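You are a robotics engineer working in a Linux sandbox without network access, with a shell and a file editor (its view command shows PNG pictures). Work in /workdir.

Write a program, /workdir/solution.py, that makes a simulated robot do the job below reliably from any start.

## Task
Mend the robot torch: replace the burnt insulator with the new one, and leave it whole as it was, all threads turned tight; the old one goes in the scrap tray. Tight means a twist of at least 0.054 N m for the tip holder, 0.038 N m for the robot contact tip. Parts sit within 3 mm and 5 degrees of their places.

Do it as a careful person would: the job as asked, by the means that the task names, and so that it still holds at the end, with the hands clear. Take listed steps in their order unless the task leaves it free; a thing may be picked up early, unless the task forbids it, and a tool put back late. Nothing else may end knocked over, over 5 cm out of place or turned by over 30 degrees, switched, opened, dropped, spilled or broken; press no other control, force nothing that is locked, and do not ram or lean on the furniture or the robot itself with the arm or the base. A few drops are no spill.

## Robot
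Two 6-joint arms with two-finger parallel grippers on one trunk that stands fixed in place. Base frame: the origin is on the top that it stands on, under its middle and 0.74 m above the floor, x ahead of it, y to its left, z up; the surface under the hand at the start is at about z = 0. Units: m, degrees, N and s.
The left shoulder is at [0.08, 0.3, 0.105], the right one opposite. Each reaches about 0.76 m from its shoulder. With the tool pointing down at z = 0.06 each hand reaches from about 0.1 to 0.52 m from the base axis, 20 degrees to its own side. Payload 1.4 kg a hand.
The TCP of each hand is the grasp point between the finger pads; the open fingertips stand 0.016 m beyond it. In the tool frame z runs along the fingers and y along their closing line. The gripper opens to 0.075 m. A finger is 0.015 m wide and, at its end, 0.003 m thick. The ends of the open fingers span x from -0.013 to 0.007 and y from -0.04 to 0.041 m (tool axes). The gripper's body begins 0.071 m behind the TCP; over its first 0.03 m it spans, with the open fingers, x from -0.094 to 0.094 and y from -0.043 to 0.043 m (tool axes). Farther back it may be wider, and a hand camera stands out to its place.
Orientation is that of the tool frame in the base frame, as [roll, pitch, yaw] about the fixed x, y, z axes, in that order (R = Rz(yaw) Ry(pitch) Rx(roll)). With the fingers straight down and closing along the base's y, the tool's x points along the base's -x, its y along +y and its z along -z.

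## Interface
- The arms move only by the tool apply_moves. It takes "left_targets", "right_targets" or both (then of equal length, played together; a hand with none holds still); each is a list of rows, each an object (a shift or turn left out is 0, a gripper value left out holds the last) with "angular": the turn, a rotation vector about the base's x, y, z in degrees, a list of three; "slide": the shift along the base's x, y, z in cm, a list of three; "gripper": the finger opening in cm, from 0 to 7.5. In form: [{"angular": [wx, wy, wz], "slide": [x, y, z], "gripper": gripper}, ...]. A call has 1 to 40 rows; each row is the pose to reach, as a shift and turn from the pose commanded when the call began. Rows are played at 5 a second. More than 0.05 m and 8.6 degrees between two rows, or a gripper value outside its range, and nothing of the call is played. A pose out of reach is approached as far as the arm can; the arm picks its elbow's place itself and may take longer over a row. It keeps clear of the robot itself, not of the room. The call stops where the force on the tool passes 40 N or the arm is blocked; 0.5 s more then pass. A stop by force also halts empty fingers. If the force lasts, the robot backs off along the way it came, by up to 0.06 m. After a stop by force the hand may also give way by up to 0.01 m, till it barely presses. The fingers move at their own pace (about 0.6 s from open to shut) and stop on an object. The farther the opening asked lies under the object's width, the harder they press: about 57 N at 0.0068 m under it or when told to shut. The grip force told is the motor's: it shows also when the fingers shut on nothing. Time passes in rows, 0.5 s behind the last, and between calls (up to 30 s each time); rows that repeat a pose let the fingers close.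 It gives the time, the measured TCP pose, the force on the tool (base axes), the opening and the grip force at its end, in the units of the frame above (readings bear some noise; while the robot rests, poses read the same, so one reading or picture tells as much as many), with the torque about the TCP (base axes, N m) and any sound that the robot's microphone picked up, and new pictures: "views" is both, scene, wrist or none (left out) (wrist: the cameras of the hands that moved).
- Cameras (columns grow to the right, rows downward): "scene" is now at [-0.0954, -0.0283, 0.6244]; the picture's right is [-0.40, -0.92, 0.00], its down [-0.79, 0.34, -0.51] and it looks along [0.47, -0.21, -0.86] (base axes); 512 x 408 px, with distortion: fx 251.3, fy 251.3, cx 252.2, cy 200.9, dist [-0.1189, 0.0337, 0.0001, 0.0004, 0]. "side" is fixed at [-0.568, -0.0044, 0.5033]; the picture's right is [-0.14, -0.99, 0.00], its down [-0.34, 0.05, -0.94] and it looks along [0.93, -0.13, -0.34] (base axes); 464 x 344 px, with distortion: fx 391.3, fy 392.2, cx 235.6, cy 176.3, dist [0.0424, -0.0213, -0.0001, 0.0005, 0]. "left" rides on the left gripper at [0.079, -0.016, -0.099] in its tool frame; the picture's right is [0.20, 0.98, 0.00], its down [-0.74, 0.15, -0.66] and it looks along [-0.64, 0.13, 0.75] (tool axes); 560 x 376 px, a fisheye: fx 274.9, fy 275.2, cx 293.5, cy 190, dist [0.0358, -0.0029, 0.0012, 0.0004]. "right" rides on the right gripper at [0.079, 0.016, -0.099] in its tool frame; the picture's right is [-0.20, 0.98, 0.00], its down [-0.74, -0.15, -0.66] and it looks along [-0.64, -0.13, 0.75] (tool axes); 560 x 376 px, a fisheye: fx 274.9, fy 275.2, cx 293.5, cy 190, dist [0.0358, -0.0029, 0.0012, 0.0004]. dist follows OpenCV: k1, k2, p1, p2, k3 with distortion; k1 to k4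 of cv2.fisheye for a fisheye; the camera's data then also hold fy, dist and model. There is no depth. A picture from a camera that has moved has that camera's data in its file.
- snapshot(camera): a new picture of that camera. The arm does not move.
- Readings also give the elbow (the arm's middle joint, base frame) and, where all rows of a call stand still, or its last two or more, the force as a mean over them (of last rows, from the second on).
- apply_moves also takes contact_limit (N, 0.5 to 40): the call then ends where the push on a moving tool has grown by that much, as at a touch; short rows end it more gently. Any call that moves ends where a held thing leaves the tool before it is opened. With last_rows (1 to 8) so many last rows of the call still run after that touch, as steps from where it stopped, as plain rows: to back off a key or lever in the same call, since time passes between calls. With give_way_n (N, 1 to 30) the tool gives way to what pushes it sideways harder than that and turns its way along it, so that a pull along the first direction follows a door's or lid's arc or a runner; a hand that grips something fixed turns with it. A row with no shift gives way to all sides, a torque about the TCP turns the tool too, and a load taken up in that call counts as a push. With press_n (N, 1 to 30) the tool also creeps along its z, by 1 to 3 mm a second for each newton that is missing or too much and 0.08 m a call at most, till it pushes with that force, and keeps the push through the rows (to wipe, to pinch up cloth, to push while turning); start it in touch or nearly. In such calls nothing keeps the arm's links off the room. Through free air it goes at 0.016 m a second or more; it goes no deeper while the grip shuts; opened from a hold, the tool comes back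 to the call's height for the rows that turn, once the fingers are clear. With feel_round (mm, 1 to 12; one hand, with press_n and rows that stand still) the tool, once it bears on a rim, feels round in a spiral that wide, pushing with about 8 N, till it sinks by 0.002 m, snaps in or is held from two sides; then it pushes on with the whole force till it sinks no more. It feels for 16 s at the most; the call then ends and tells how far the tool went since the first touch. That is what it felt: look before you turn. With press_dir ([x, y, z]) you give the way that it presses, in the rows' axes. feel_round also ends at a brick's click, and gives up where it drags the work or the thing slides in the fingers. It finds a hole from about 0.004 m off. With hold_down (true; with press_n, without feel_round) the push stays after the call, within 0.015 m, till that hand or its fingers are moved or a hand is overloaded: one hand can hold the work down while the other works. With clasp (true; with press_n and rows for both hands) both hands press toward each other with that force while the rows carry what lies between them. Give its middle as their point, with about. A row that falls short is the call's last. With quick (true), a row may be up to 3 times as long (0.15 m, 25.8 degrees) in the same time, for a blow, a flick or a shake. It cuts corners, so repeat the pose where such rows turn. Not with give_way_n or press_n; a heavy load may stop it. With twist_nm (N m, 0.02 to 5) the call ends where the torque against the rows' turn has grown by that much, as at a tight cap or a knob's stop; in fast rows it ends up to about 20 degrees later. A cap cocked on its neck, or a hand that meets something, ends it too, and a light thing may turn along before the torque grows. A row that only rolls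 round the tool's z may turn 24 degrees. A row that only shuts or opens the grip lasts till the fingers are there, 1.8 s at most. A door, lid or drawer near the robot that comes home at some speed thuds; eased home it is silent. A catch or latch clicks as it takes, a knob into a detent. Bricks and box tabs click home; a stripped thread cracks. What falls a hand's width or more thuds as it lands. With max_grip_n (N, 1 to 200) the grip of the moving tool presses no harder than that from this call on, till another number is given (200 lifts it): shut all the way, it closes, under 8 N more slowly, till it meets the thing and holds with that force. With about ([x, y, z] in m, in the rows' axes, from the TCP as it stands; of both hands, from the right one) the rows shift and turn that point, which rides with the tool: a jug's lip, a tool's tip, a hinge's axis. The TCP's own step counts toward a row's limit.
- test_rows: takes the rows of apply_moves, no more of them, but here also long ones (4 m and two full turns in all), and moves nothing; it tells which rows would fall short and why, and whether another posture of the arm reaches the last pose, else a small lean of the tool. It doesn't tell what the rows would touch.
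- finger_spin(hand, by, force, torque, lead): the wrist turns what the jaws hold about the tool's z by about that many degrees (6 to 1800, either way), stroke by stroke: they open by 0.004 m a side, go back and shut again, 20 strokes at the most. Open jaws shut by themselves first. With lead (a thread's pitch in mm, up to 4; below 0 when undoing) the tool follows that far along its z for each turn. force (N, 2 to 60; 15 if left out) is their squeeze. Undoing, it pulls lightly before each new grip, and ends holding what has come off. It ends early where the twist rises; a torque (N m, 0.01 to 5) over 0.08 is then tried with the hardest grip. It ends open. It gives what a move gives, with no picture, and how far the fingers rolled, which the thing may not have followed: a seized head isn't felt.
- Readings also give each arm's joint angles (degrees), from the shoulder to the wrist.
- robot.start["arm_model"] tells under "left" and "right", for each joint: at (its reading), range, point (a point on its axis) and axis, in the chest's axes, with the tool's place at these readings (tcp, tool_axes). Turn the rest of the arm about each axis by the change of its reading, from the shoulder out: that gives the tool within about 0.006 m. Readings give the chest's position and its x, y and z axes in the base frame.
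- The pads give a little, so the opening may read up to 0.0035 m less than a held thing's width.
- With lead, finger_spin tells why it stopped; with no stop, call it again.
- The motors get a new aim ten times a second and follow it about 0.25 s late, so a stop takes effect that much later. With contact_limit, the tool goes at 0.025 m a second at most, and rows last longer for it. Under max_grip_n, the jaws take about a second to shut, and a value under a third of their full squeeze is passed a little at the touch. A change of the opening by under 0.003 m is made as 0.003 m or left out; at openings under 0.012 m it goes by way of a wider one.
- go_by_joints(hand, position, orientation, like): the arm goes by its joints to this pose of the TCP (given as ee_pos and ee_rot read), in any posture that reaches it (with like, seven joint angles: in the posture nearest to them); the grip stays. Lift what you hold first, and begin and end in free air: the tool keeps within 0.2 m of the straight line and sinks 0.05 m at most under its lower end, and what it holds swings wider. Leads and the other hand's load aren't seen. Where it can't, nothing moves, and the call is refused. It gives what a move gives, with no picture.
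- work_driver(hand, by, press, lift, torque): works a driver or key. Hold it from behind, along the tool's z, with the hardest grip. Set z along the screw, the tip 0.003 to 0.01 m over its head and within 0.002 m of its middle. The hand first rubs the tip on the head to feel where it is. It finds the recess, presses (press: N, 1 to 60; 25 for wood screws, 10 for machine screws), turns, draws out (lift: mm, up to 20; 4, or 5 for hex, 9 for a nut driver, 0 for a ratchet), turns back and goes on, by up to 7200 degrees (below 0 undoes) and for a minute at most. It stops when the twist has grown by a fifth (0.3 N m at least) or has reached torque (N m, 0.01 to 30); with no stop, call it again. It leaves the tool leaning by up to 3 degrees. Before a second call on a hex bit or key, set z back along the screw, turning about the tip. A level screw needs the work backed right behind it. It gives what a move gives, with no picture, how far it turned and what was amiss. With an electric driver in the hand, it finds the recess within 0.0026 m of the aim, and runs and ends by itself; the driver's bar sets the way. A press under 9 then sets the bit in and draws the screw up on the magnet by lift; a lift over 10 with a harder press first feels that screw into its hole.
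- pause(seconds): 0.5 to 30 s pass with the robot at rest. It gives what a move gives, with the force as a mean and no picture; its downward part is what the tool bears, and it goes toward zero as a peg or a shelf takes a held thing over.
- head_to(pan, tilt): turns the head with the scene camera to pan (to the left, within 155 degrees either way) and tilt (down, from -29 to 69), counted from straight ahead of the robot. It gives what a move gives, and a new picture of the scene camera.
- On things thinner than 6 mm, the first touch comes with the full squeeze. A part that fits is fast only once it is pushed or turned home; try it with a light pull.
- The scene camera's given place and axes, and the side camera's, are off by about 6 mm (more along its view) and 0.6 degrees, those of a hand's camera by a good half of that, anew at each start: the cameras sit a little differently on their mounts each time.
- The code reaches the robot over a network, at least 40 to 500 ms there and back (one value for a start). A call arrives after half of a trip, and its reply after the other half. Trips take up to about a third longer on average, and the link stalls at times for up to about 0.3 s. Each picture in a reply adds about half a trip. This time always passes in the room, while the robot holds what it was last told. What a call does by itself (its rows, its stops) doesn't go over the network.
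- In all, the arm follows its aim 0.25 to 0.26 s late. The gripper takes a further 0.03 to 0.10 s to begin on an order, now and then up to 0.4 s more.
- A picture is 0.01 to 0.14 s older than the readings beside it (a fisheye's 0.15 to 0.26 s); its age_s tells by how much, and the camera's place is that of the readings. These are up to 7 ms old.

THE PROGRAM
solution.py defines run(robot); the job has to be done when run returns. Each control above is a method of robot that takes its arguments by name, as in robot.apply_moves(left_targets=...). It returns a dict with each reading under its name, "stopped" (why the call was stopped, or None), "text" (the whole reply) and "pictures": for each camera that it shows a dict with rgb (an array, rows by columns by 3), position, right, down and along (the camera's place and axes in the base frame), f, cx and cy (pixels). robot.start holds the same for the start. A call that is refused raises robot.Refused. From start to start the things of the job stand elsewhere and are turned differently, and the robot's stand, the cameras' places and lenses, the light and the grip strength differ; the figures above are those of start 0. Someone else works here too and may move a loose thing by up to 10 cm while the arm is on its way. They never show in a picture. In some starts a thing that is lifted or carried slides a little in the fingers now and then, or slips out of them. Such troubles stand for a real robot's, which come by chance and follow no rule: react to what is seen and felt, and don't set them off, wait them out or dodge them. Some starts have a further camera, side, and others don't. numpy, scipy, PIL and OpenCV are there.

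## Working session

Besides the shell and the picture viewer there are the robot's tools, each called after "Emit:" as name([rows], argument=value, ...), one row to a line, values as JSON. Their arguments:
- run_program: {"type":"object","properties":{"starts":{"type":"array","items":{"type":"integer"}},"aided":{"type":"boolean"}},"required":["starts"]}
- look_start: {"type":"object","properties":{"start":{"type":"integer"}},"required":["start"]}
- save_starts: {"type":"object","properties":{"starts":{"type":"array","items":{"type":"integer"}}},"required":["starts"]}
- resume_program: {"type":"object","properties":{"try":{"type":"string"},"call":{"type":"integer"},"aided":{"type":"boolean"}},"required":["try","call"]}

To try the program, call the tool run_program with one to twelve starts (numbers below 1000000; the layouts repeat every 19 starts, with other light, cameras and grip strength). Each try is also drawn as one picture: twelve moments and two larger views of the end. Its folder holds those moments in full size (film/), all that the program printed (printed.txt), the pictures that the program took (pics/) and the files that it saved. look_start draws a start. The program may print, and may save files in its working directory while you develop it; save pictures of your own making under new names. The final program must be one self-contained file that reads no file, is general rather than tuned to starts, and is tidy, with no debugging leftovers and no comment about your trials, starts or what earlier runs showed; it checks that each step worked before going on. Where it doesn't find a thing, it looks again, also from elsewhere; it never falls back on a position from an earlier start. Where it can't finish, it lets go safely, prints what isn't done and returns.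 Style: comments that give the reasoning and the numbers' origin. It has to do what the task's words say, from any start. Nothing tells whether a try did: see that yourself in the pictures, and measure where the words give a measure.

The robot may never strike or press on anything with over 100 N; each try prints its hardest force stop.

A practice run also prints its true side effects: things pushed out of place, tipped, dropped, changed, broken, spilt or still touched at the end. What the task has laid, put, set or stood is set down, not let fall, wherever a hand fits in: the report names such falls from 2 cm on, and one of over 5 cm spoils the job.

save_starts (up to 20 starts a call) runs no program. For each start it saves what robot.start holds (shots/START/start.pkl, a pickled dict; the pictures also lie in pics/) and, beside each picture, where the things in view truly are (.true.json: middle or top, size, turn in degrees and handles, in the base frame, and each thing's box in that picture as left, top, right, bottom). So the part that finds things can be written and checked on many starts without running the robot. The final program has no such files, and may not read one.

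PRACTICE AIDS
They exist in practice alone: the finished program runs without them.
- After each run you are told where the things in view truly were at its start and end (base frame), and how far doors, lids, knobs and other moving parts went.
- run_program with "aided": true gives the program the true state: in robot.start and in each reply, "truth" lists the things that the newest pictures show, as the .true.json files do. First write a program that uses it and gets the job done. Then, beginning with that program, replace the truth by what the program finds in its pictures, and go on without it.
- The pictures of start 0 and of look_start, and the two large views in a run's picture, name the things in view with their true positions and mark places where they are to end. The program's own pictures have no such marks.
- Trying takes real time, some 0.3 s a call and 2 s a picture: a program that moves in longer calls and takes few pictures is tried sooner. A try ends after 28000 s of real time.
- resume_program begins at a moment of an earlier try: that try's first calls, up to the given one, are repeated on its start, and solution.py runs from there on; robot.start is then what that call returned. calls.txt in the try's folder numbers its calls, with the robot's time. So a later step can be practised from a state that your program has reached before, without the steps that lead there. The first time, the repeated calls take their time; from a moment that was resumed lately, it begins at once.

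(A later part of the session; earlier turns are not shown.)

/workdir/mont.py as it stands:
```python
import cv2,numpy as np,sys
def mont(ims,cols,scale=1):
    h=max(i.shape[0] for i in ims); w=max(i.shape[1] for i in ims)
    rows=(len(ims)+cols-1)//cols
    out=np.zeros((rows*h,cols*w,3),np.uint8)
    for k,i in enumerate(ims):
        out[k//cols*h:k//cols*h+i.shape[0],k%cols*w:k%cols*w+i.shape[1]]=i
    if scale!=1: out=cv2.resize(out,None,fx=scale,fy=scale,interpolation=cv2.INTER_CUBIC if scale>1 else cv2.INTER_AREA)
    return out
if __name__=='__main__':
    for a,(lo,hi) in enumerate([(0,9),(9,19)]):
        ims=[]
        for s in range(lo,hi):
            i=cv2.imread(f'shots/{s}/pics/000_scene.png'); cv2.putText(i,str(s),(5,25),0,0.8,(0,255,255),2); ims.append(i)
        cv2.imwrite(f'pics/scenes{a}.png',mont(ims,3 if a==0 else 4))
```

View /workdir/pics/scenes0.png

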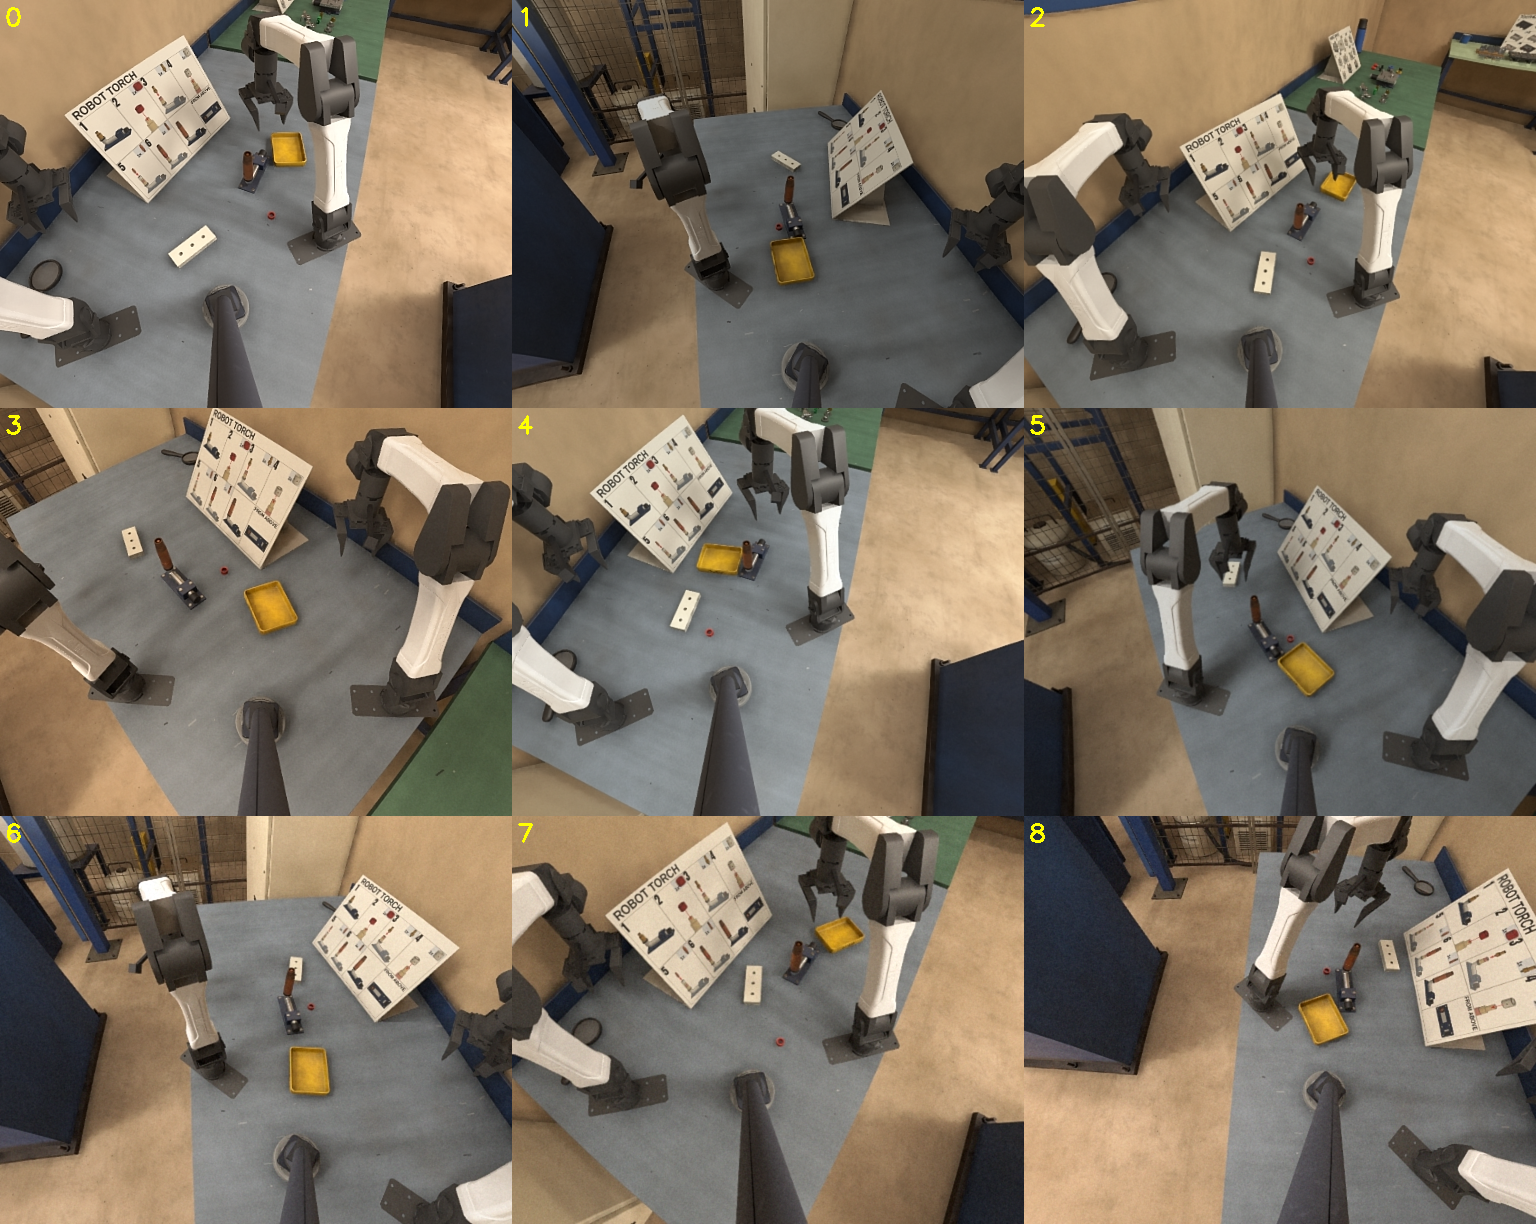

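View /workdir/pics/scenes1.png

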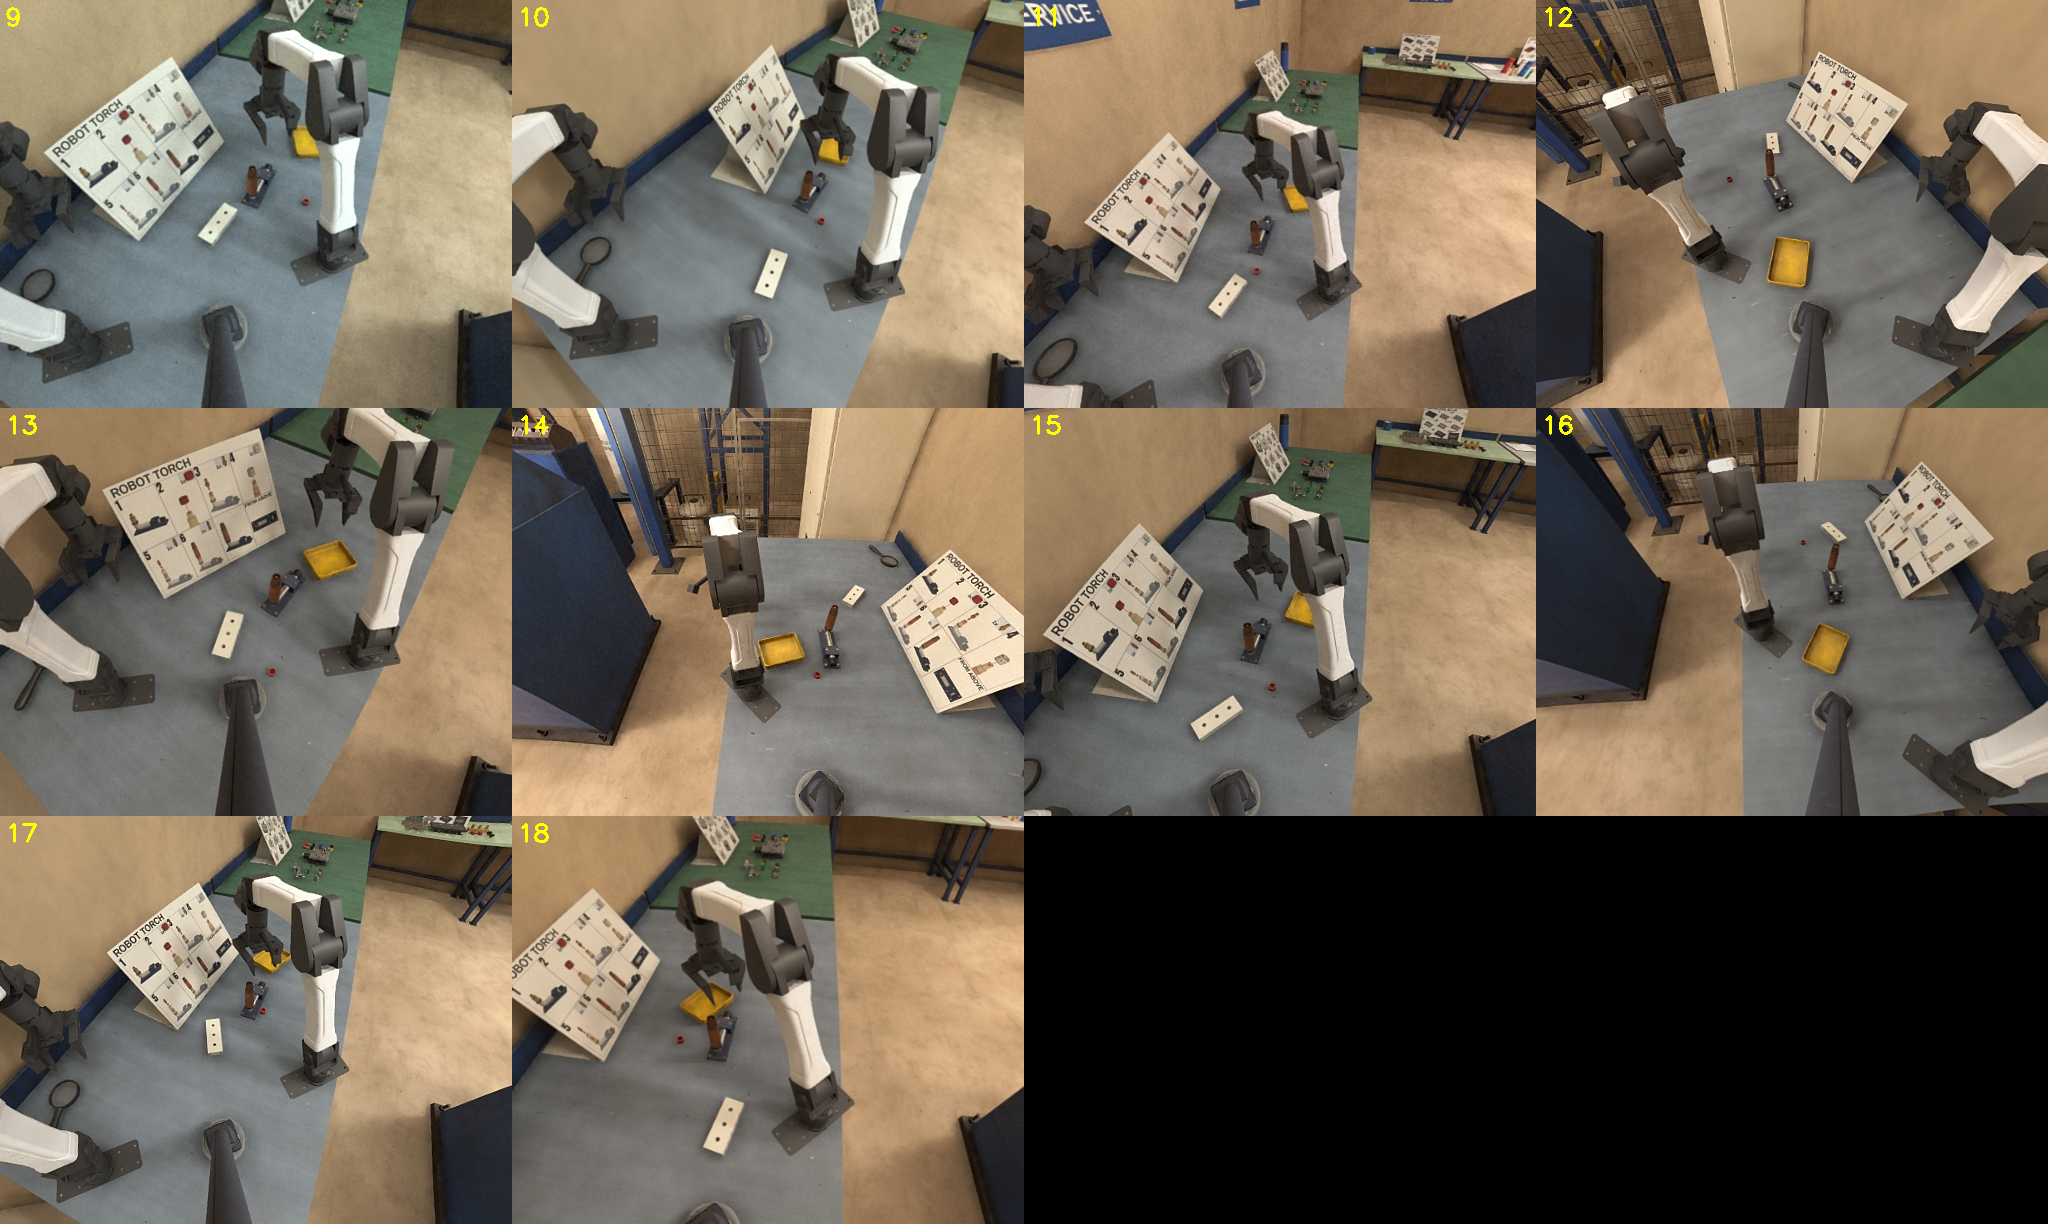

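```bash
mkdir -p /workdir/dev; cd /workdir; cat > dev/kin.py <<'E'
import numpy as np, pickle
from scipy.spatial.transform import Rotation as Rot
from scipy.optimize import least_squares
class Model:
    def __init__(s, start, side):
        m=start['arm_model'][side]
        s.idx=[0,1,3,4,5,6]
        s.at=np.array(m['at'])[s.idx]; s.rng=np.array(m['range'])[s.idx]
        c=np.array(start['chest position'])
        s.pt=np.array(m['point'])[s.idx]+c; s.ax=np.array(m['axis'])[s.idx]
        s.ax/=np.linalg.norm(s.ax,axis=1)[:,None]
        s.p0=np.array(m['tcp'])+c; s.R0=Rot.from_matrix(np.array(m['tool_axes']).T).as_matrix()
    def fk(s,q):
        R=np.eye(3); t=np.zeros(3)
        for k in range(6):
            Rk=Rot.from_rotvec(s.ax[k]*np.radians(q[k]-s.at[k])).as_matrix()
            t=t+R@(s.pt[k]-Rk@s.pt[k]); R=R@Rk
        return R@s.p0+t, R@s.R0
    def ik(s,p,R,q0=None):
        if q0 is None: q0=s.at
        def f(q):
            a,b=s.fk(q); return np.r_[(a-p)*1000, Rot.from_matrix(b@R.T).as_rotvec()*200]
        r=least_squares(f,np.clip(q0,s.rng[:,0]+.1,s.rng[:,1]-.1),bounds=(s.rng[:,0],s.rng[:,1]))
        return r.x, np.linalg.norm(r.fun)
def toolR(az,tilt,roll=0):
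    # tilt: 0 = straight down, 90 = level, pointing along azimuth az
    D=np.diag([-1.,1,-1])
    return Rot.from_euler('z',az,degrees=True).as_matrix()@Rot.from_euler('y',-tilt,degrees=True).as_matrix()@D@Rot.from_euler('z',roll,degrees=True).as_matrix()
if __name__=='__main__':
    st=pickle.load(open('shots/0/start.pkl','rb'))
    M=Model(st,'right')
    print(M.fk(M.at), st['right_ee_pos'])
    for r in [0.12,0.15,0.2,0.25,0.27,0.29,0.33,0.38,0.45,0.5,0.55]:
        line=f'r={r}: '
        for tilt in [0,5,10,15,20,30,45,60,75,90]:
            ok=[]
            q=None
            for z in np.arange(0,0.4,0.01):
                qq,e=M.ik(np.array([0.06+r,-0.3,z]),toolR(0,tilt),q)
                if e<0.1: ok.append(z); q=qq
            line+=f' t{tilt}:'+(f'{min(ok):.2f}-{max(ok):.2f}' if ok else '-')
        print(line)
E
python3 dev/kin.py
```

```text
(array([ 0.397 , -0.2961,  0.1246]), array([[-0.99980607, -0.01148792, -0.01599544],
       [-0.01161235,  0.99990287,  0.00770798],
       [ 0.01590533,  0.00789223, -0.99984235]])) [0.3968, -0.2959, 0.1245]
r=0.12:  t0:0.00-0.15 t5:0.00-0.17 t10:0.00-0.18 t15:0.00-0.19 t20:0.00-0.21 t30:0.00-0.24 t45:0.03-0.31 t60:0.14-0.39 t75:0.22-0.39 t90:0.30-0.39
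r=0.15:  t0:0.00-0.17 t5:0.00-0.18 t10:0.00-0.19 t15:0.00-0.21 t20:0.00-0.22 t30:0.00-0.26 t45:0.00-0.33 t60:0.10-0.39 t75:0.20-0.39 t90:0.28-0.39
r=0.2:  t0:0.00-0.17 t5:0.00-0.19 t10:0.00-0.21 t15:0.00-0.23 t20:0.00-0.25 t30:0.00-0.29 t45:0.00-0.36 t60:0.04-0.39 t75:0.13-0.39 t90:0.22-0.39
r=0.25:  t0:0.00-0.17 t5:0.00-0.19 t10:0.00-0.21 t15:0.00-0.23 t20:0.00-0.26 t30:0.00-0.30 t45:0.00-0.37 t60:0.02-0.39 t75:0.09-0.39 t90:0.15-0.39
r=0.27:  t0:0.00-0.17 t5:0.00-0.19 t10:0.00-0.21 t15:0.00-0.23 t20:0.00-0.26 t30:0.00-0.30 t45:0.00-0.37 t60:0.01-0.39 t75:0.08-0.39 t90:0.15-0.39
r=0.29:  t0:0.00-0.17 t5:0.00-0.19 t10:0.00-0.21 t15:0.00-0.23 t20:0.00-0.26 t30:0.00-0.30 t45:0.00-0.37 t60:0.00-0.39 t75:0.07-0.39 t90:0.15-0.39
r=0.33:  t0:0.00-0.15 t5:0.00-0.18 t10:0.00-0.20 t15:0.00-0.23 t20:0.00-0.25 t30:0.00-0.30 t45:0.00-0.37 t60:0.00-0.39 t75:0.00-0.39 t90:0.11-0.39
r=0.38:  t0:0.00-0.12 t5:0.00-0.15 t10:0.00-0.18 t15:0.00-0.21 t20:0.00-0.23 t30:0.00-0.29 t45:0.00-0.36 t60:0.00-0.39 t75:0.00-0.39 t90:0.08-0.39
r=0.45:  t0:0.00-0.05 t5:0.00-0.09 t10:0.00-0.13 t15:0.00-0.16 t20:0.00-0.19 t30:0.00-0.25 t45:0.00-0.33 t60:0.00-0.39 t75:0.00-0.39 t90:0.06-0.39
r=0.5:  t0:- t5:- t10:0.00-0.04 t15:0.00-0.09 t20:0.00-0.13 t30:0.00-0.20 t45:0.00-0.29 t60:0.00-0.37 t75:0.00-0.39 t90:0.02-0.39
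r=0.55:  t0:- t5:- t10:- t15:- t20:0.00-0.02 t30:0.00-0.13 t45:0.00-0.24 t60:0.00-0.33 t75:0.00-0.39 t90:0.00-0.39
```

```bash
cd /workdir; cat > solution.py <<'E'
import numpy as np, cv2, pickle
from scipy.spatial.transform import Rotation as Rot
def toolR(az,tilt,roll=0):
    D=np.diag([-1.,1,-1])
    return Rot.from_euler('z',az,degrees=True).as_matrix()@Rot.from_euler('y',-tilt,degrees=True).as_matrix()@D@Rot.from_euler('z',roll,degrees=True).as_matrix()
def run(robot):
    print(robot.start.keys())
    print(robot.start.get('truth'))
    def go(p,R):
        try:
            r=robot.go_by_joints(hand='right',position=list(map(float,p)),orientation=list(map(float,Rot.from_matrix(R).as_euler('xyz',degrees=True))))
            print(r['text'])
        except robot.Refused as e: print('refused',e)
    def snap():
        r=robot.snapshot(camera='right'); print(r['text']); return r
    go([0.36,-0.28,0.24],toolR(0,30))
    snap()
    go([0.42,-0.12,0.22],toolR(34,35))
    snap()
    go([0.42,-0.0,0.22],toolR(34,35))
    snap()
    go([0.48,-0.05,0.25],toolR(34,40))
    snap()
    go([0.51,-0.16,0.22],toolR(34,40))
    snap()
    go([0.42,0.05,0.25],toolR(34,40))
    snap()
    go([0.34,-0.16,0.20],toolR(25,20))
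    snap()
    r=robot.head_to(pan=0,tilt=40)
    print(r['text'])
E
```

```text
(no output)
```

Emit:
run_program(starts=[0], aided=true)

```text
start 0: the program ran to its end; ended at 10 s after 15 calls; force stops 0; side effects: none; picture: runs/002_start0/film.png
truly, at the start (base frame, m): new insulator middle [0.179, -0.199, 0.006], turned -111.0 degrees; robot contact tip middle [0.299, -0.182, 0.123], turned -45.0 degrees; long gas nozzle middle [0.299, -0.182, 0.095], turned -45.0 degrees; scrap top [0.372, -0.351, 0.004], turned -22.0 degrees; scrap tray middle [0.372, -0.351, 0.013], turned -22.0 degrees; magnifying glass middle [0.204, 0.43, 0.009], turned -20.0 degrees; parts block middle [0.179, 0.026, 0.009], turned -72.0 degrees; leaflet middle [0.558, -0.009, 0.133], turned -56.0 degrees
truly, at the end (base frame, m): new insulator middle [0.179, -0.199, 0.006], turned -111.0 degrees; robot contact tip middle [0.299, -0.182, 0.123], turned -45.0 degrees; long gas nozzle middle [0.299, -0.182, 0.095], turned -45.0 degrees; scrap top [0.372, -0.351, 0.004], turned -22.0 degrees; magnifying glass middle [0.204, 0.43, 0.009], turned -20.0 degrees; scrap tray middle [0.372, -0.351, 0.013], turned -22.0 degrees; leaflet middle [0.558, -0.009, 0.133], turned -56.0 degrees; parts block middle [0.179, 0.026, 0.009], turned -72.0 degrees
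 [4.8, 1.1, 3.0]
right_torque: [-0.05, 0.02, -0.05]
right_grip_width: 0.0751
right_finger_force: 0.0
right_joint angles: [14.5, 22.7, 0.0, 61.9, 57.9, 78.1, -15.1]
right_elbow: [0.1781, -0.2689, 0.349]
chest position: [0.0, 0.0, 0.1051]
chest axes: [[1.0, 0.0, 0.0], [0.0, 1.0, 0.0], [0.0, 0.0, 1.0]]
head pan, tilt: [-23.7, 59.2]
taken
t: 6.9
left_ee_pos: [0.3044, 0.2961, 0.1285]
left_ee_rot: [-179.6, -0.3, -179.9]
left_contact_force: [0.6, 0.1, 0.5]
left_torque: [-0.03, 0.0, 0.02]
left_grip_width: 0.0751
left_finger_force: 0.0
left_joint angles: [0.5, 3.8, 0.0, 100.0, 76.5, 89.5, 0.6]
left_elbow: [0.097, 0.3001, 0.3681]
right_ee_pos: [0.4179, 0.0515, 0.2516]
right_ee_rot: [179.6, 40.1, -145.5]
right_contact_force: [-0.6, -1.1, -1.6]
right_torque: [0.02, 0.02, 0.05]
right_grip_width: 0.0751
right_finger_force: 0.2
right_joint angles: [46.0, 36.6, 0.0, 31.4, 72.4, 97.0, 8.8]
right_elbow: [0.1831, -0.1718, 0.317]
chest position: [0.0, 0.0, 0.1051]
chest axes: [[1.0, 0.0, 0.0], [0.0, 1.0, 0.0], [0.0, 0.0, 1.0]]
head pan, tilt: [-23.7, 59.2]
taken
t: 8.4
left_ee_pos: [0.3045, 0.2959, 0.1285]
left_ee_rot: [-179.6, -0.3, -179.9]
left_contact_force: [-0.5, 0.3, -0.1]
left_torque: [-0.01, 0.01, 0.0]
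left_grip_width: 0.0751
left_finger_force: 0.1
left_joint angles: [0.5, 3.8, 0.0, 100.0, 76.5, 89.5, 0.6]
left_elbow: [0.0982, 0.3, 0.3681]
right_ee_pos: [0.3419, -0.1588, 0.1993]
right_ee_rot: [-179.5, 19.7, -155.1]
right_contact_force: [2.2, 1.6, 2.1]
right_torque: [-0.03, 0.01, -0.03]
right_grip_width: 0.0751
right_finger_force: 0.0
right_joint angles: [27.0, 3.0, 0.0, 84.3, 73.0, 91.2, 1.9]
right_elbow: [0.09, -0.285, 0.3692]
chest position: [0.0, 0.0, 0.1051]
chest axes: [[1.0, -0.0001, 0.0], [0.0001, 1.0, 0.0], [0.0, 0.0, 1.0]]
head pan, tilt: [-23.7, 59.2]
taken
t: 9.9
left_ee_pos: [0.3045, 0.296, 0.1285]
left_ee_rot: [-179.6, -0.3, -179.9]
left_contact_force: [0.3, -0.4, -0.9]
left_torque: [0.01, -0.01, -0.04]
left_grip_width: 0.0751
left_finger_force: 0.1
left_joint angles: [0.5, 3.8, 0.0, 100.0, 76.5, 89.5, 0.6]
left_elbow: [0.0982, 0.3, 0.3681]
right_ee_pos: [0.3406, -0.1598, 0.1984]
right_ee_rot: [-179.5, 19.6, -155.1]
right_contact_force: [1.6, 1.8, 0.8]
right_torque: [-0.01, -0.01, 0.02]
right_grip_width: 0.0751
right_finger_force: 0.0
right_joint angles: [26.9, 2.7, 0.0, 84.7, 73.0, 91.2, 1.9]
right_elbow: [0.089, -0.2851, 0.369]
chest position: [0.0, 0.0, 0.1051]
chest axes: [[1.0, 0.0, 0.0], [0.0, 1.0, 0.0], [0.0, 0.0, 1.0]]
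head pan, tilt: [0.1, 40.0]
```

```bash
cd /workdir/runs/002_start0; ls -R . | head -70; head -c 2500 printed.txt; cat calls.txt | head -30
```

```text
.:
calls.txt
film
film.png
pics
printed.txt
solution.py

./film:
00_0s.png
01_0s.png
02_6s.png
03_6s.png
04_6s.png
05_6s.png
06_10s.png
07_10s.png
08_10s.png
09_10s.png
10_10s.png
11_10s.png

./pics:
000_left.json
000_left.png
000_right.json
000_right.png
000_scene.json
000_scene.png
000_side.json
000_side.png
002_right.json
002_right.png
004_right.json
004_right.png
006_right.json
006_right.png
008_right.json
008_right.png
011_right.json
011_right.png
013_right.json
013_right.png
015_right.json
015_right.png
016_scene.json
016_scene.png
dict_keys(['stopped', 'text', 't', 'left_ee_pos', 'left_ee_rot', 'left_contact_force', 'left_torque', 'left_grip_width', 'left_finger_force', 'left_joint angles', 'left_elbow', 'right_ee_pos', 'right_ee_rot', 'right_contact_force', 'right_torque', 'right_grip_width', 'right_finger_force', 'right_joint angles', 'right_elbow', 'chest position', 'chest axes', 'head pan, tilt', 'truth', 'pictures', 'arm_model'])
[{'name': 'new insulator', 'centre': [0.179, -0.199, 0.006], 'size': [0.02, 0.02, 0.012], 'yaw': -111.0, 'tilt': 0, 'foot_top_z': [0.0, 0.012]}, {'name': 'robot contact tip', 'centre': [0.299, -0.182, 0.123], 'size': [0.012, 0.012, 0.035], 'yaw': -45.0, 'tilt': 0, 'foot_top_z': [0.105, 0.14]}, {'name': 'long gas nozzle', 'centre': [0.299, -0.182, 0.095], 'size': [0.027, 0.027, 0.094], 'yaw': -45.0, 'tilt': 0, 'foot_top_z': [0.048, 0.142]}, {'name': 'scrap', 'top': [0.372, -0.351, 0.004], 'size': [0.124, 0.094], 'yaw': -22.0}, {'name': 'scrap tray', 'centre': [0.372, -0.351, 0.013], 'size': [0.13, 0.1, 0.025], 'yaw': -22.0, 'tilt': 0, 'foot_top_z': [0.0, 0.025]}, {'name': 'magnifying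 glass', 'centre': [0.204, 0.43, 0.009], 'size': [0.19, 0.083, 0.018], 'yaw': -20.0, 'tilt': 0, 'foot_top_z': [0.0, 0.018], 'handles': [[0.159, 0.446, 0.009]]}, {'name': 'parts block', 'centre': [0.179, 0.026, 0.009], 'size': [0.12, 0.044, 0.018], 'yaw': -72.0, 'tilt': 0, 'foot_top_z': [0.0, 0.018]}, {'name': 'leaflet', 'centre': [0.558, -0.009, 0.133], 'size': [0.42, 0.193, 0.265], 'yaw': -56.0, 'tilt': 0, 'foot_top_z': [0.0, 0.265]}]
t: 1.2
left_ee_pos: [0.3045, 0.2959, 0.1285]
left_ee_rot: [-179.6, -0.3, -179.9]
left_contact_force: [0.0, 0.4, 0.1]
left_torque: [-0.01, 0.0, 0.02]
left_grip_width: 0.0751
left_finger_force: 0.1
left_joint angles: [0.5, 3.8, 0.0, 100.0, 76.5, 89.5, 0.6]
left_elbow: [0.0981, 0.3, 0.3679]
right_ee_pos: [0.3601, -0.281, 0.2418]
right_ee_rot: [-180.0, 30.1, -179.7]
right_contact_force: [0.9, -0.9, 2.2]
right_torque: [-0.02, 0.03, 0.0]
right_grip_width: 0.0751
right_finger_force: 0.1
right_joint angles: [4.2, -6.8, 0.0, 86.0, 70.7, 92.0, 3.4]
right_elbow: [0.0488, -0.301, 0.3671]
chest position: [0.0, 0.0, 0.1051]
chest axes: [[1.0, -0.0001, 0.0], [0.0001, 1.0, 0.0], [0.0, 0.0, 1.0]]
head pan, tilt: [-23.7, 59.2]
taken
t: 2.3
left_ee_pos: [0.3045, 0.2962, 0.1285]
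left_ee_rot: [-179.6, -0.3, -179.9]
left_contact_force: [-0.1, 0.1, -0.2]
left_torque: [-0.01, -0.03, 0.03]
left_grip_width: 0.0751
left_finger_force: 0.0
left_joint angles: [0.5, 3.8, 0.1 1.2 s go_by_joints
2 1.2 s snapshot
3 2.3 s go_by_joints
4 2.4 s snapshot
5 3.5 s go_by_joints
6 3.6 s snapshot
7 4.5 s go_by_joints
8 4.6 s snapshot
9 5.7 s go_by_joints
10 5.7 s snapshot
11 6.9 s go_by_joints
12 7.0 s snapshot
13 8.4 s go_by_joints
14 8.5 s snapshot
15 9.9 s head_to
```

```bash
cd /workdir; cat > dev/m.py <<'E'
#!/usr/bin/env python3
# usage: m.py out cols scale [rot] files...
import sys,cv2,numpy as np
sys.path.insert(0,'/workdir')
from mont import mont
out,cols,scale=sys.argv[1],int(sys.argv[2]),float(sys.argv[3])
fs=sys.argv[4:]
rot=fs[0]=='rot'
if rot: fs=fs[1:]
ims=[]
for f in fs:
    i=cv2.imread(f)
    if rot: i=np.ascontiguousarray(i[::-1,::-1])
    cv2.putText(i,f.split('/')[-1][:-4],(3,12),0,0.4,(0,255,255),1)
    ims.append(i)
cv2.imwrite(out,mont(ims,cols,scale))
E
python3 dev/m.py pics/a.png 2 1.7 rot runs/002_start0/pics/0{04,06,08,11,13,15}_right.png
```

```text
(no output)
```

View /workdir/pics/a.png

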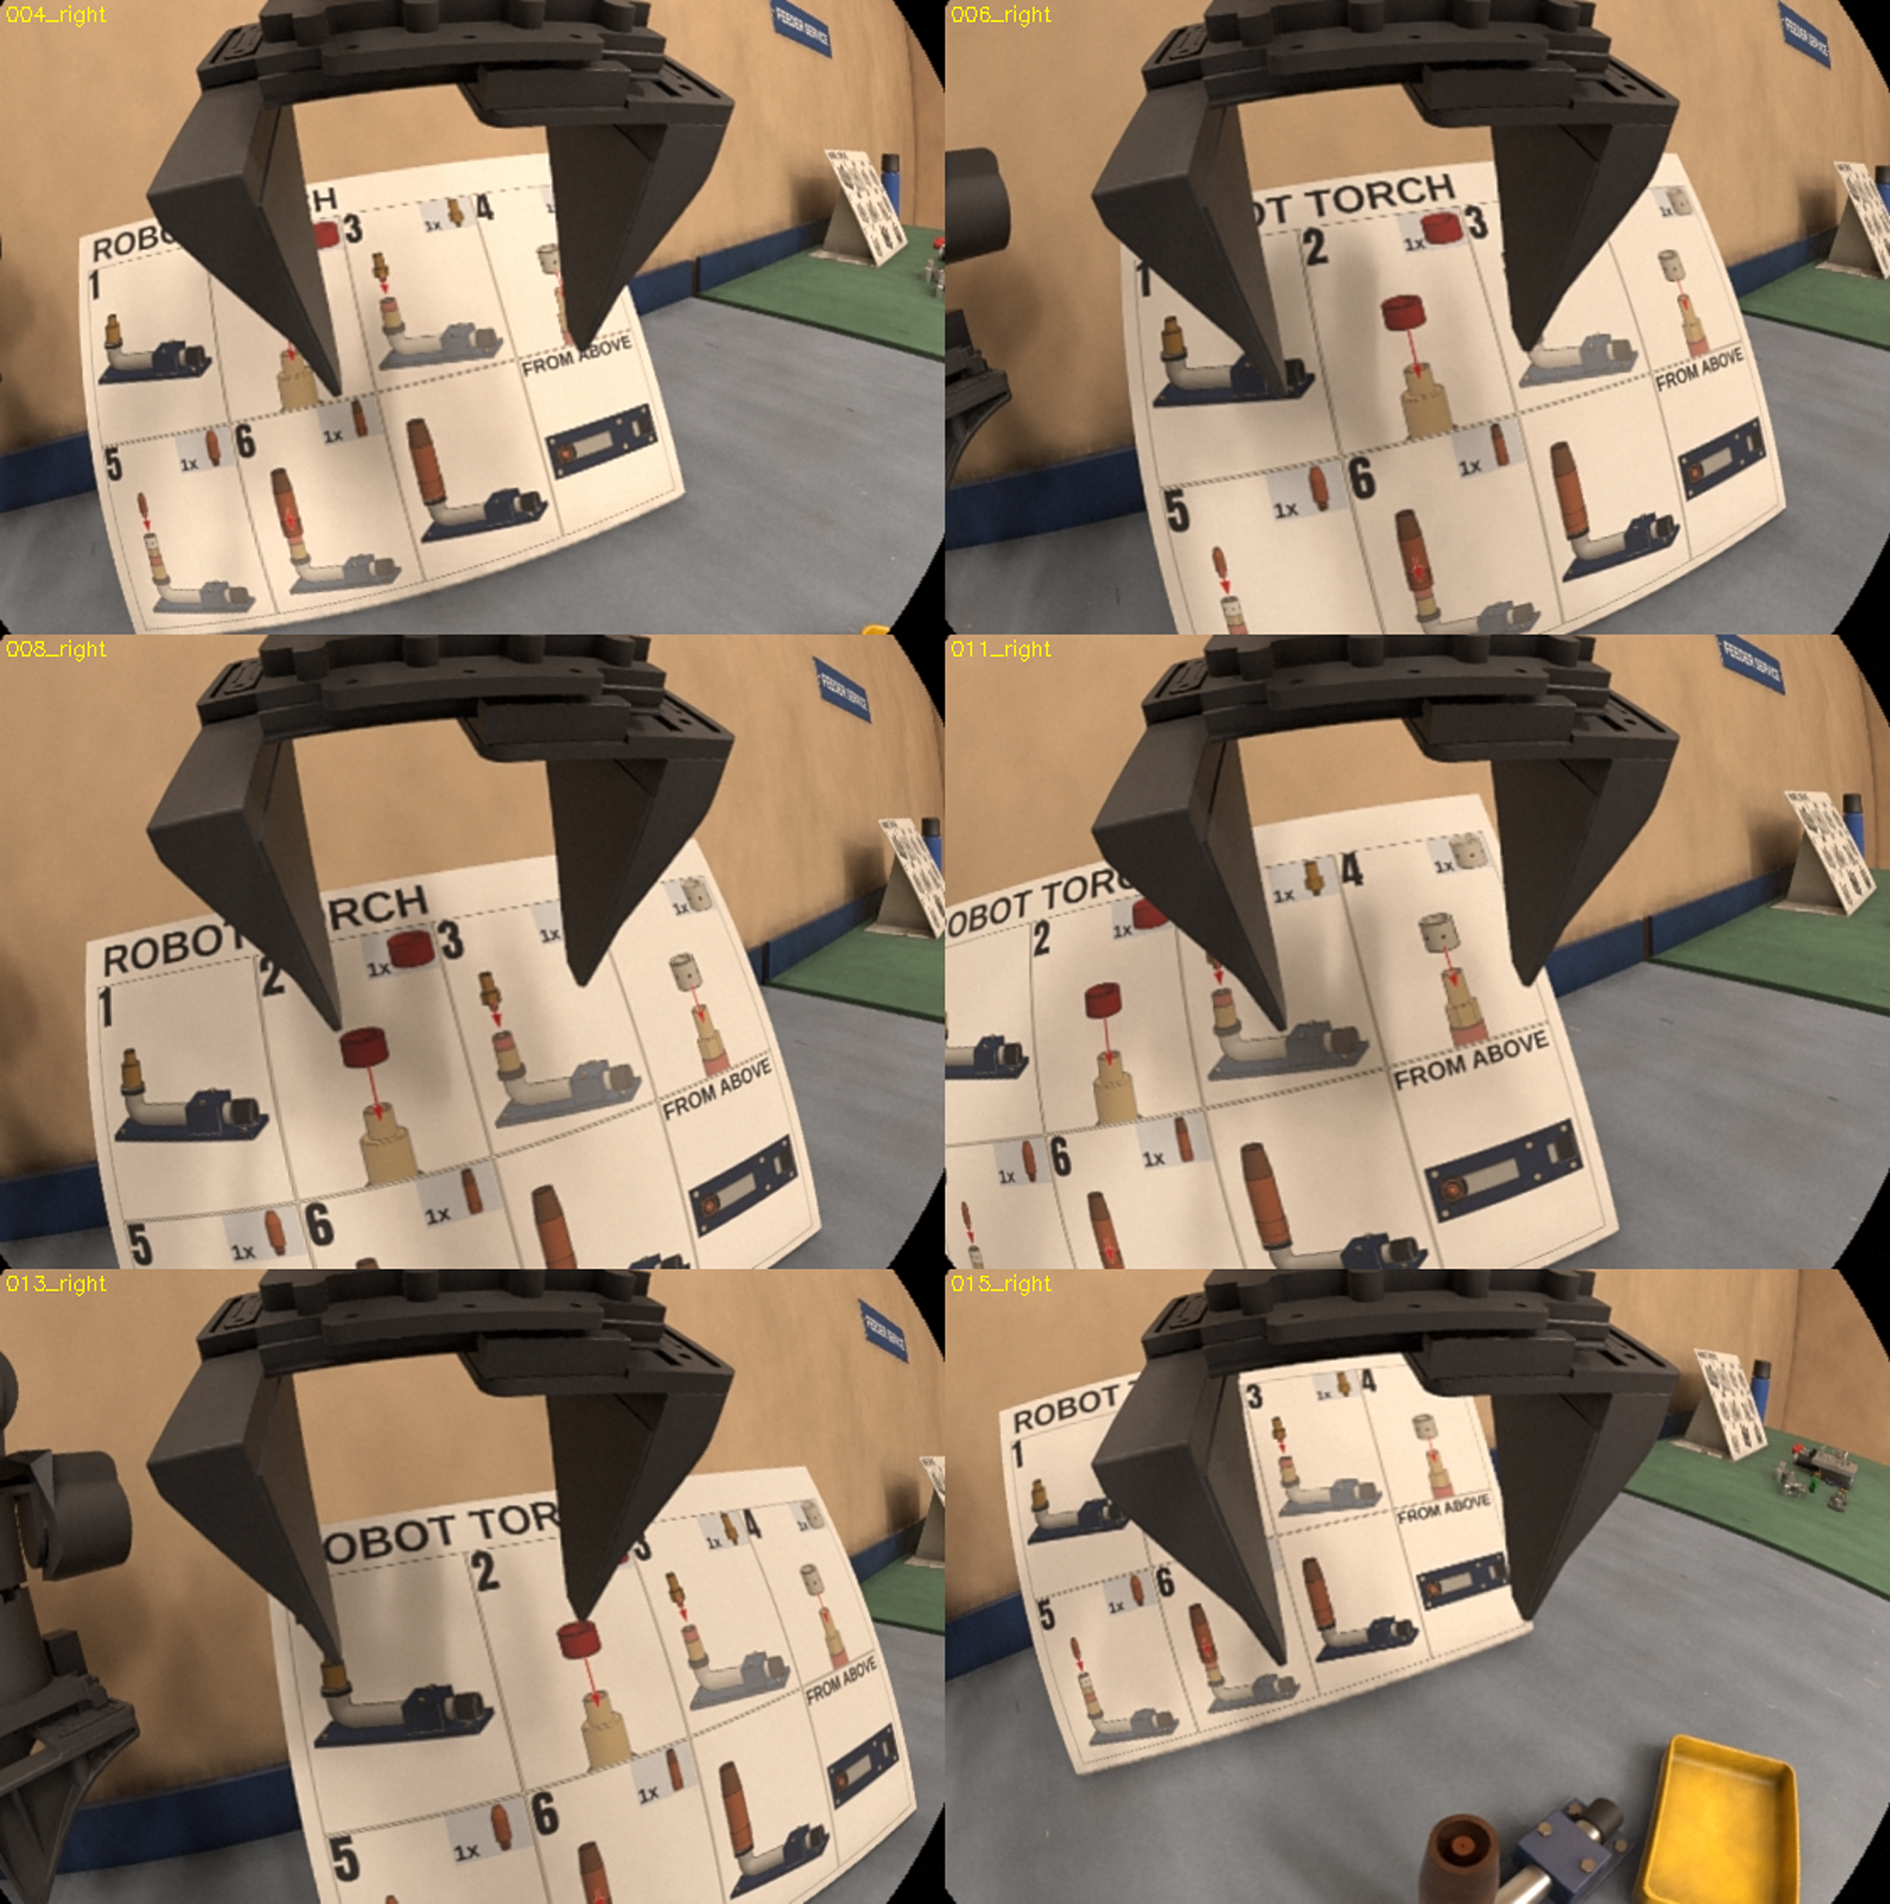

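```bash
cd /workdir; cat > dev/lib0.py <<'E'
import numpy as np, cv2, pickle
from scipy.spatial.transform import Rotation as Rot
np.set_printoptions(precision=4,suppress=True,linewidth=160)
def toolR(az,tilt,roll=0):
    D=np.diag([-1.,1,-1])
    return Rot.from_euler('z',az,degrees=True).as_matrix()@Rot.from_euler('y',-tilt,degrees=True).as_matrix()@D@Rot.from_euler('z',roll,degrees=True).as_matrix()
def rv(R): return Rot.from_matrix(R).as_rotvec(degrees=True)
class Arm:
    def __init__(s,robot,side):
        s.robot,s.side=robot,side; s.log=[]; s.take(robot.start)
    def take(s,r,tag=''):
        s.r=r; k=s.side
        s.p=np.array(r[k+'_ee_pos']); s.R=Rot.from_euler('xyz',r[k+'_ee_rot'],degrees=True).as_matrix()
        s.F=np.array(r[k+'_contact_force']); s.T=np.array(r[k+'_torque']); s.w=r[k+'_grip_width']; s.q=np.array(r[k+'_joint angles'])
        s.log.append((tag,r))
        return r
    def say(s,tag=''):
        r=s.r
        extra=[l for l in r['text'].split('\n') if not l.startswith(('left_','right_','chest','head pan','t:'))]
        print(f"[{len(s.log)-1}] {tag} t={r['t']} p={s.p} rot={r[s.side+'_ee_rot']} F={s.F} T={s.T} w={s.w} g={r[s.side+'_finger_force']} q={s.q} stop={r['stopped']} {extra}")
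    def rows(s,rows,**kw):
        return s.take(s.robot.apply_moves(**{s.side+'_targets':rows},**kw),'rows')
    def shift(s,d,w=(0,0,0),step=0.02,astep=5,hold=0,grip=None,**kw):
        d=np.array(d,float); w=np.array(w,float)
        n=int(max(1,np.ceil(np.linalg.norm(d)/step),np.ceil(np.linalg.norm(w)/astep)))
        rows=[{'slide':list(map(float,d*100*min(k,n)/n)),'angular':list(map(float,w*min(k,n)/n))} for k in range(1,n+1+hold)]
        if grip is not None:
            for r in rows: r['gripper']=float(grip*100)
        return s.rows(rows,**kw)
    def to(s,p,R=None,**kw):
        return s.shift(np.array(p)-s.p,rv(R@s.R.T) if R is not None else (0,0,0),**kw)
    def go(s,p,R):
        try:
            return s.take(s.robot.go_by_joints(hand=s.side,position=list(map(float,p)),orientation=list(map(float,Rot.from_matrix(R).as_euler('xyz',degrees=True)))),'go')
        except s.robot.Refused as e: print('refused',e)
    def pause(s,t): return s.take(s.robot.pause(seconds=t),'pause')
    def snap(s,cam=None): return s.take(s.robot.snapshot(camera=cam or s.side),'snap')
    def grip(s,w,**kw): return s.rows([{'gripper':float(w*100)}],**kw)
    def save(s): pickle.dump(s.log,open('log.pkl','wb'))
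def truth(r,name):
    for t in r['truth']:
        if t['name']==name: return t
E
cat > dev/e1.py <<'E'
def run(robot):
    c=np.array(truth(robot.start,'long gas nozzle')['centre'])
    side='left' if c[1]>0 else 'right'
    A=Arm(robot,side)
    base=np.array([0.06,0.3 if side=='left' else -0.3,0])
    d=c-base; az=np.degrees(np.arctan2(d[1],d[0])); u=np.array([np.cos(np.radians(az)),np.sin(np.radians(az)),0]); v=np.array([-u[1],u[0],0])
    c[2]=0; Z=np.array([0,0,1.])
    A.to(A.p+[0,0,0.08],toolR(0,25)); A.say('up')
    for (a,b,z,daz,tilt,roll) in [(0,0,.22,0,20,0),(-.06,0,.22,0,20,0),(-.06,0,.18,0,10,0),(-0.04,0.06,.18,-15,12,0),(-0.04,-0.06,.18,15,12,0),(0,0,.18,0,12,40),(0,0,.18,0,12,-40),(0,0,.18,0,12,80),(0,0,.18,0,12,-80),(-.06,0,.17,0,5,0),(-.07,0,.13,0,0,0),(-.07,0,.10,0,0,0),(-.07,0,.10,0,20,0),(-.05,0,.12,0,30,0),(-.07,0,.06,0,10,0),(-.07,0,.06,0,0,30),(-.07,0,.06,0,0,-30),(-.07,0,.13,0,0,0)]:
        p=c+a*u+b*v+z*Z; R=toolR(az+daz,tilt,roll)
        A.to(p,R,hold=2); print('err',(A.p-p)*1000,rv(A.R@R.T)); A.snap(); A.say()
    for ax in range(3):
        for st in [1,1,1,1,-1,-1,-1,-1,-1,-1,1,1]:
            p0=A.p.copy(); d=np.zeros(3); d[ax]=st*0.001
            A.shift(d); print(ax,st,(A.p-p0)*1000,A.F)
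    p0=A.p.copy(); A.pause(2); print((A.p-p0)*1000,A.F); A.pause(5); print((A.p-p0)*1000,A.F)
    for w in [0.05,0.03,0.015,0.0]:
        A.grip(w); A.snap(); A.say()
    A.save()
E
cat dev/lib0.py dev/e1.py > solution.py
```

```text
(no output)
```

Emit:
run_program(starts=[0,3], aided=true)

```text
start 0: the program crashed; ended at 5 s after 3 calls; force stops 0; side effects: none; picture: runs/003_start0/film.png
truly, at the start (base frame, m): new insulator middle [0.179, -0.199, 0.006], turned -111.0 degrees; robot contact tip middle [0.299, -0.182, 0.123], turned -45.0 degrees; long gas nozzle middle [0.299, -0.182, 0.095], turned -45.0 degrees; scrap top [0.372, -0.351, 0.004], turned -22.0 degrees; scrap tray middle [0.372, -0.351, 0.013], turned -22.0 degrees; magnifying glass middle [0.204, 0.43, 0.009], turned -20.0 degrees; parts block middle [0.179, 0.026, 0.009], turned -72.0 degrees; leaflet middle [0.558, -0.009, 0.133], turned -56.0 degrees
truly, at the end (base frame, m): new insulator middle [0.179, -0.199, 0.006], turned -111.0 degrees; robot contact tip middle [0.299, -0.182, 0.123], turned -45.0 degrees; long gas nozzle middle [0.299, -0.182, 0.095], turned -45.0 degrees; scrap top [0.372, -0.351, 0.004], turned -22.0 degrees; magnifying glass middle [0.204, 0.43, 0.009], turned -20.0 degrees; scrap tray middle [0.372, -0.351, 0.013], turned -22.0 degrees; parts block middle [0.179, 0.026, 0.009], turned -72.0 degrees; leaflet middle [0.558, -0.009, 0.133], turned -56.0 degrees
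[1] up t=1.8 p=[ 0.3971 -0.2952  0.2029] rot=[179.9, 24.1, -179.9] F=[ 2.6 -0.6  1.9] T=[-0.02  0.02 -0.03] w=0.0751 g=0.1 q=[ 0.8  3.8  0.  83.4 68.8 90.2  0.6] stop=None ["right joints allow a turn about the tool's z of: [120.0, -120.0]"]
err [ 2.5 -0.8  0.5] [ 0.3089 -0.6281 -0.1766]
Traceback (most recent call last):
  File "solution.py", line 53, in run
    A.to(p,R,hold=2); print('err',(A.p-p)*1000,rv(A.R@R.T)); A.snap(); A.say()
                                                             ~~~~~~^^
  File "solution.py", line 37, in snap
    def snap(s,cam=None): return s.take(s.robot.snapshot(camera=cam or s.side),'snap')
                                 ~~~~~~^^^^^^^^^^^^^^^^^^^^^^^^^^^^^^^^^^^^^^^^^^^^^^^
  File "solution.py", line 13, in take
    s.p=np.array(r[k+'_ee_pos']); s.R=Rot.from_euler('xyz',r[k+'_ee_rot'],degrees=True).as_matrix()
                 ~^^^^^^^^^^^^^
KeyError: 'right_ee_pos'

start 3: the program crashed; ended at 7 s after 3 calls; force stops 0; side effects: none; picture: runs/003_start3/film.png
truly, at the start (base frame, m): new insulator middle [0.404, 0.118, 0.006], turned 137.0 degrees; robot contact tip middle [0.384, 0.267, 0.123], turned -135.0 degrees; long gas nozzle middle [0.384, 0.267, 0.095], turned -135.0 degrees; scrap top [0.286, -0.013, 0.004], turned -157.0 degrees; scrap tray middle [0.286, -0.013, 0.013], turned -157.0 degrees; parts block middle [0.503, 0.417, 0.009], turned -152.0 degrees; leaflet middle [0.637, 0.081, 0.133], turned -140.0 degrees
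truly, at the end (base frame, m): new insulator middle [0.404, 0.118, 0.006], turned 137.0 degrees; robot contact tip middle [0.384, 0.267, 0.123], turned -135.0 degrees; long gas nozzle middle [0.384, 0.267, 0.095], turned -135.0 degrees; scrap top [0.286, -0.013, 0.004], turned -157.0 degrees; scrap tray middle [0.286, -0.013, 0.013], turned -157.0 degrees; parts block middle [0.503, 0.417, 0.009], turned -152.0 degrees; leaflet middle [0.637, 0.081, 0.133], turned -140.0 degrees
[1] up t=1.7 p=[0.1642 0.5418 0.2046] rot=[-179.3, 24.3, -179.5] F=[ 0.4  0.9 -1.2] T=[0.01 0.04 0.06] w=0.075 g=0.1 q=[-72.7  -2.9   0.   88.4  87.4  66.7 -70.9] stop=None ["left joints allow a turn about the tool's z of: [40.0, 0.0]"]
err [-2.9  1.8  7. ] [ 0.3611 -1.0435 -0.2093]
Traceback (most recent call last):
  File "solution.py", line 53, in run
    A.to(p,R,hold=2); print('err',(A.p-p)*1000,rv(A.R@R.T)); A.snap(); A.say()
                                                             ~~~~~~^^
  File "solution.py", line 37, in snap
    def snap(s,cam=None): return s.take(s.robot.snapshot(camera=cam or s.side),'snap')
                                 ~~~~~~^^^^^^^^^^^^^^^^^^^^^^^^^^^^^^^^^^^^^^^^^^^^^^^
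  File "solution.py", line 13, in take
    s.p=np.array(r[k+'_ee_pos']); s.R=Rot.from_euler('xyz',r[k+'_ee_rot'],degrees=True).as_matrix()
                 ~^^^^^^^^^^^^^
KeyError: 'left_ee_pos'
```

```bash
cd /workdir; python3 - <<'E'
s=open('dev/lib0.py').read()
s=s.replace("    def snap(s,cam=None): return s.take(s.robot.snapshot(camera=cam or s.side),'snap')","""    def snap(s,cam=None):
        r=s.robot.snapshot(camera=cam or s.side); m=dict(s.r); m.update(r); s.log.append(('snap',m)); return m""")
open('dev/lib0.py','w').write(s)
E
cat dev/lib0.py dev/e1.py > solution.py
```

```text
(no output)
```

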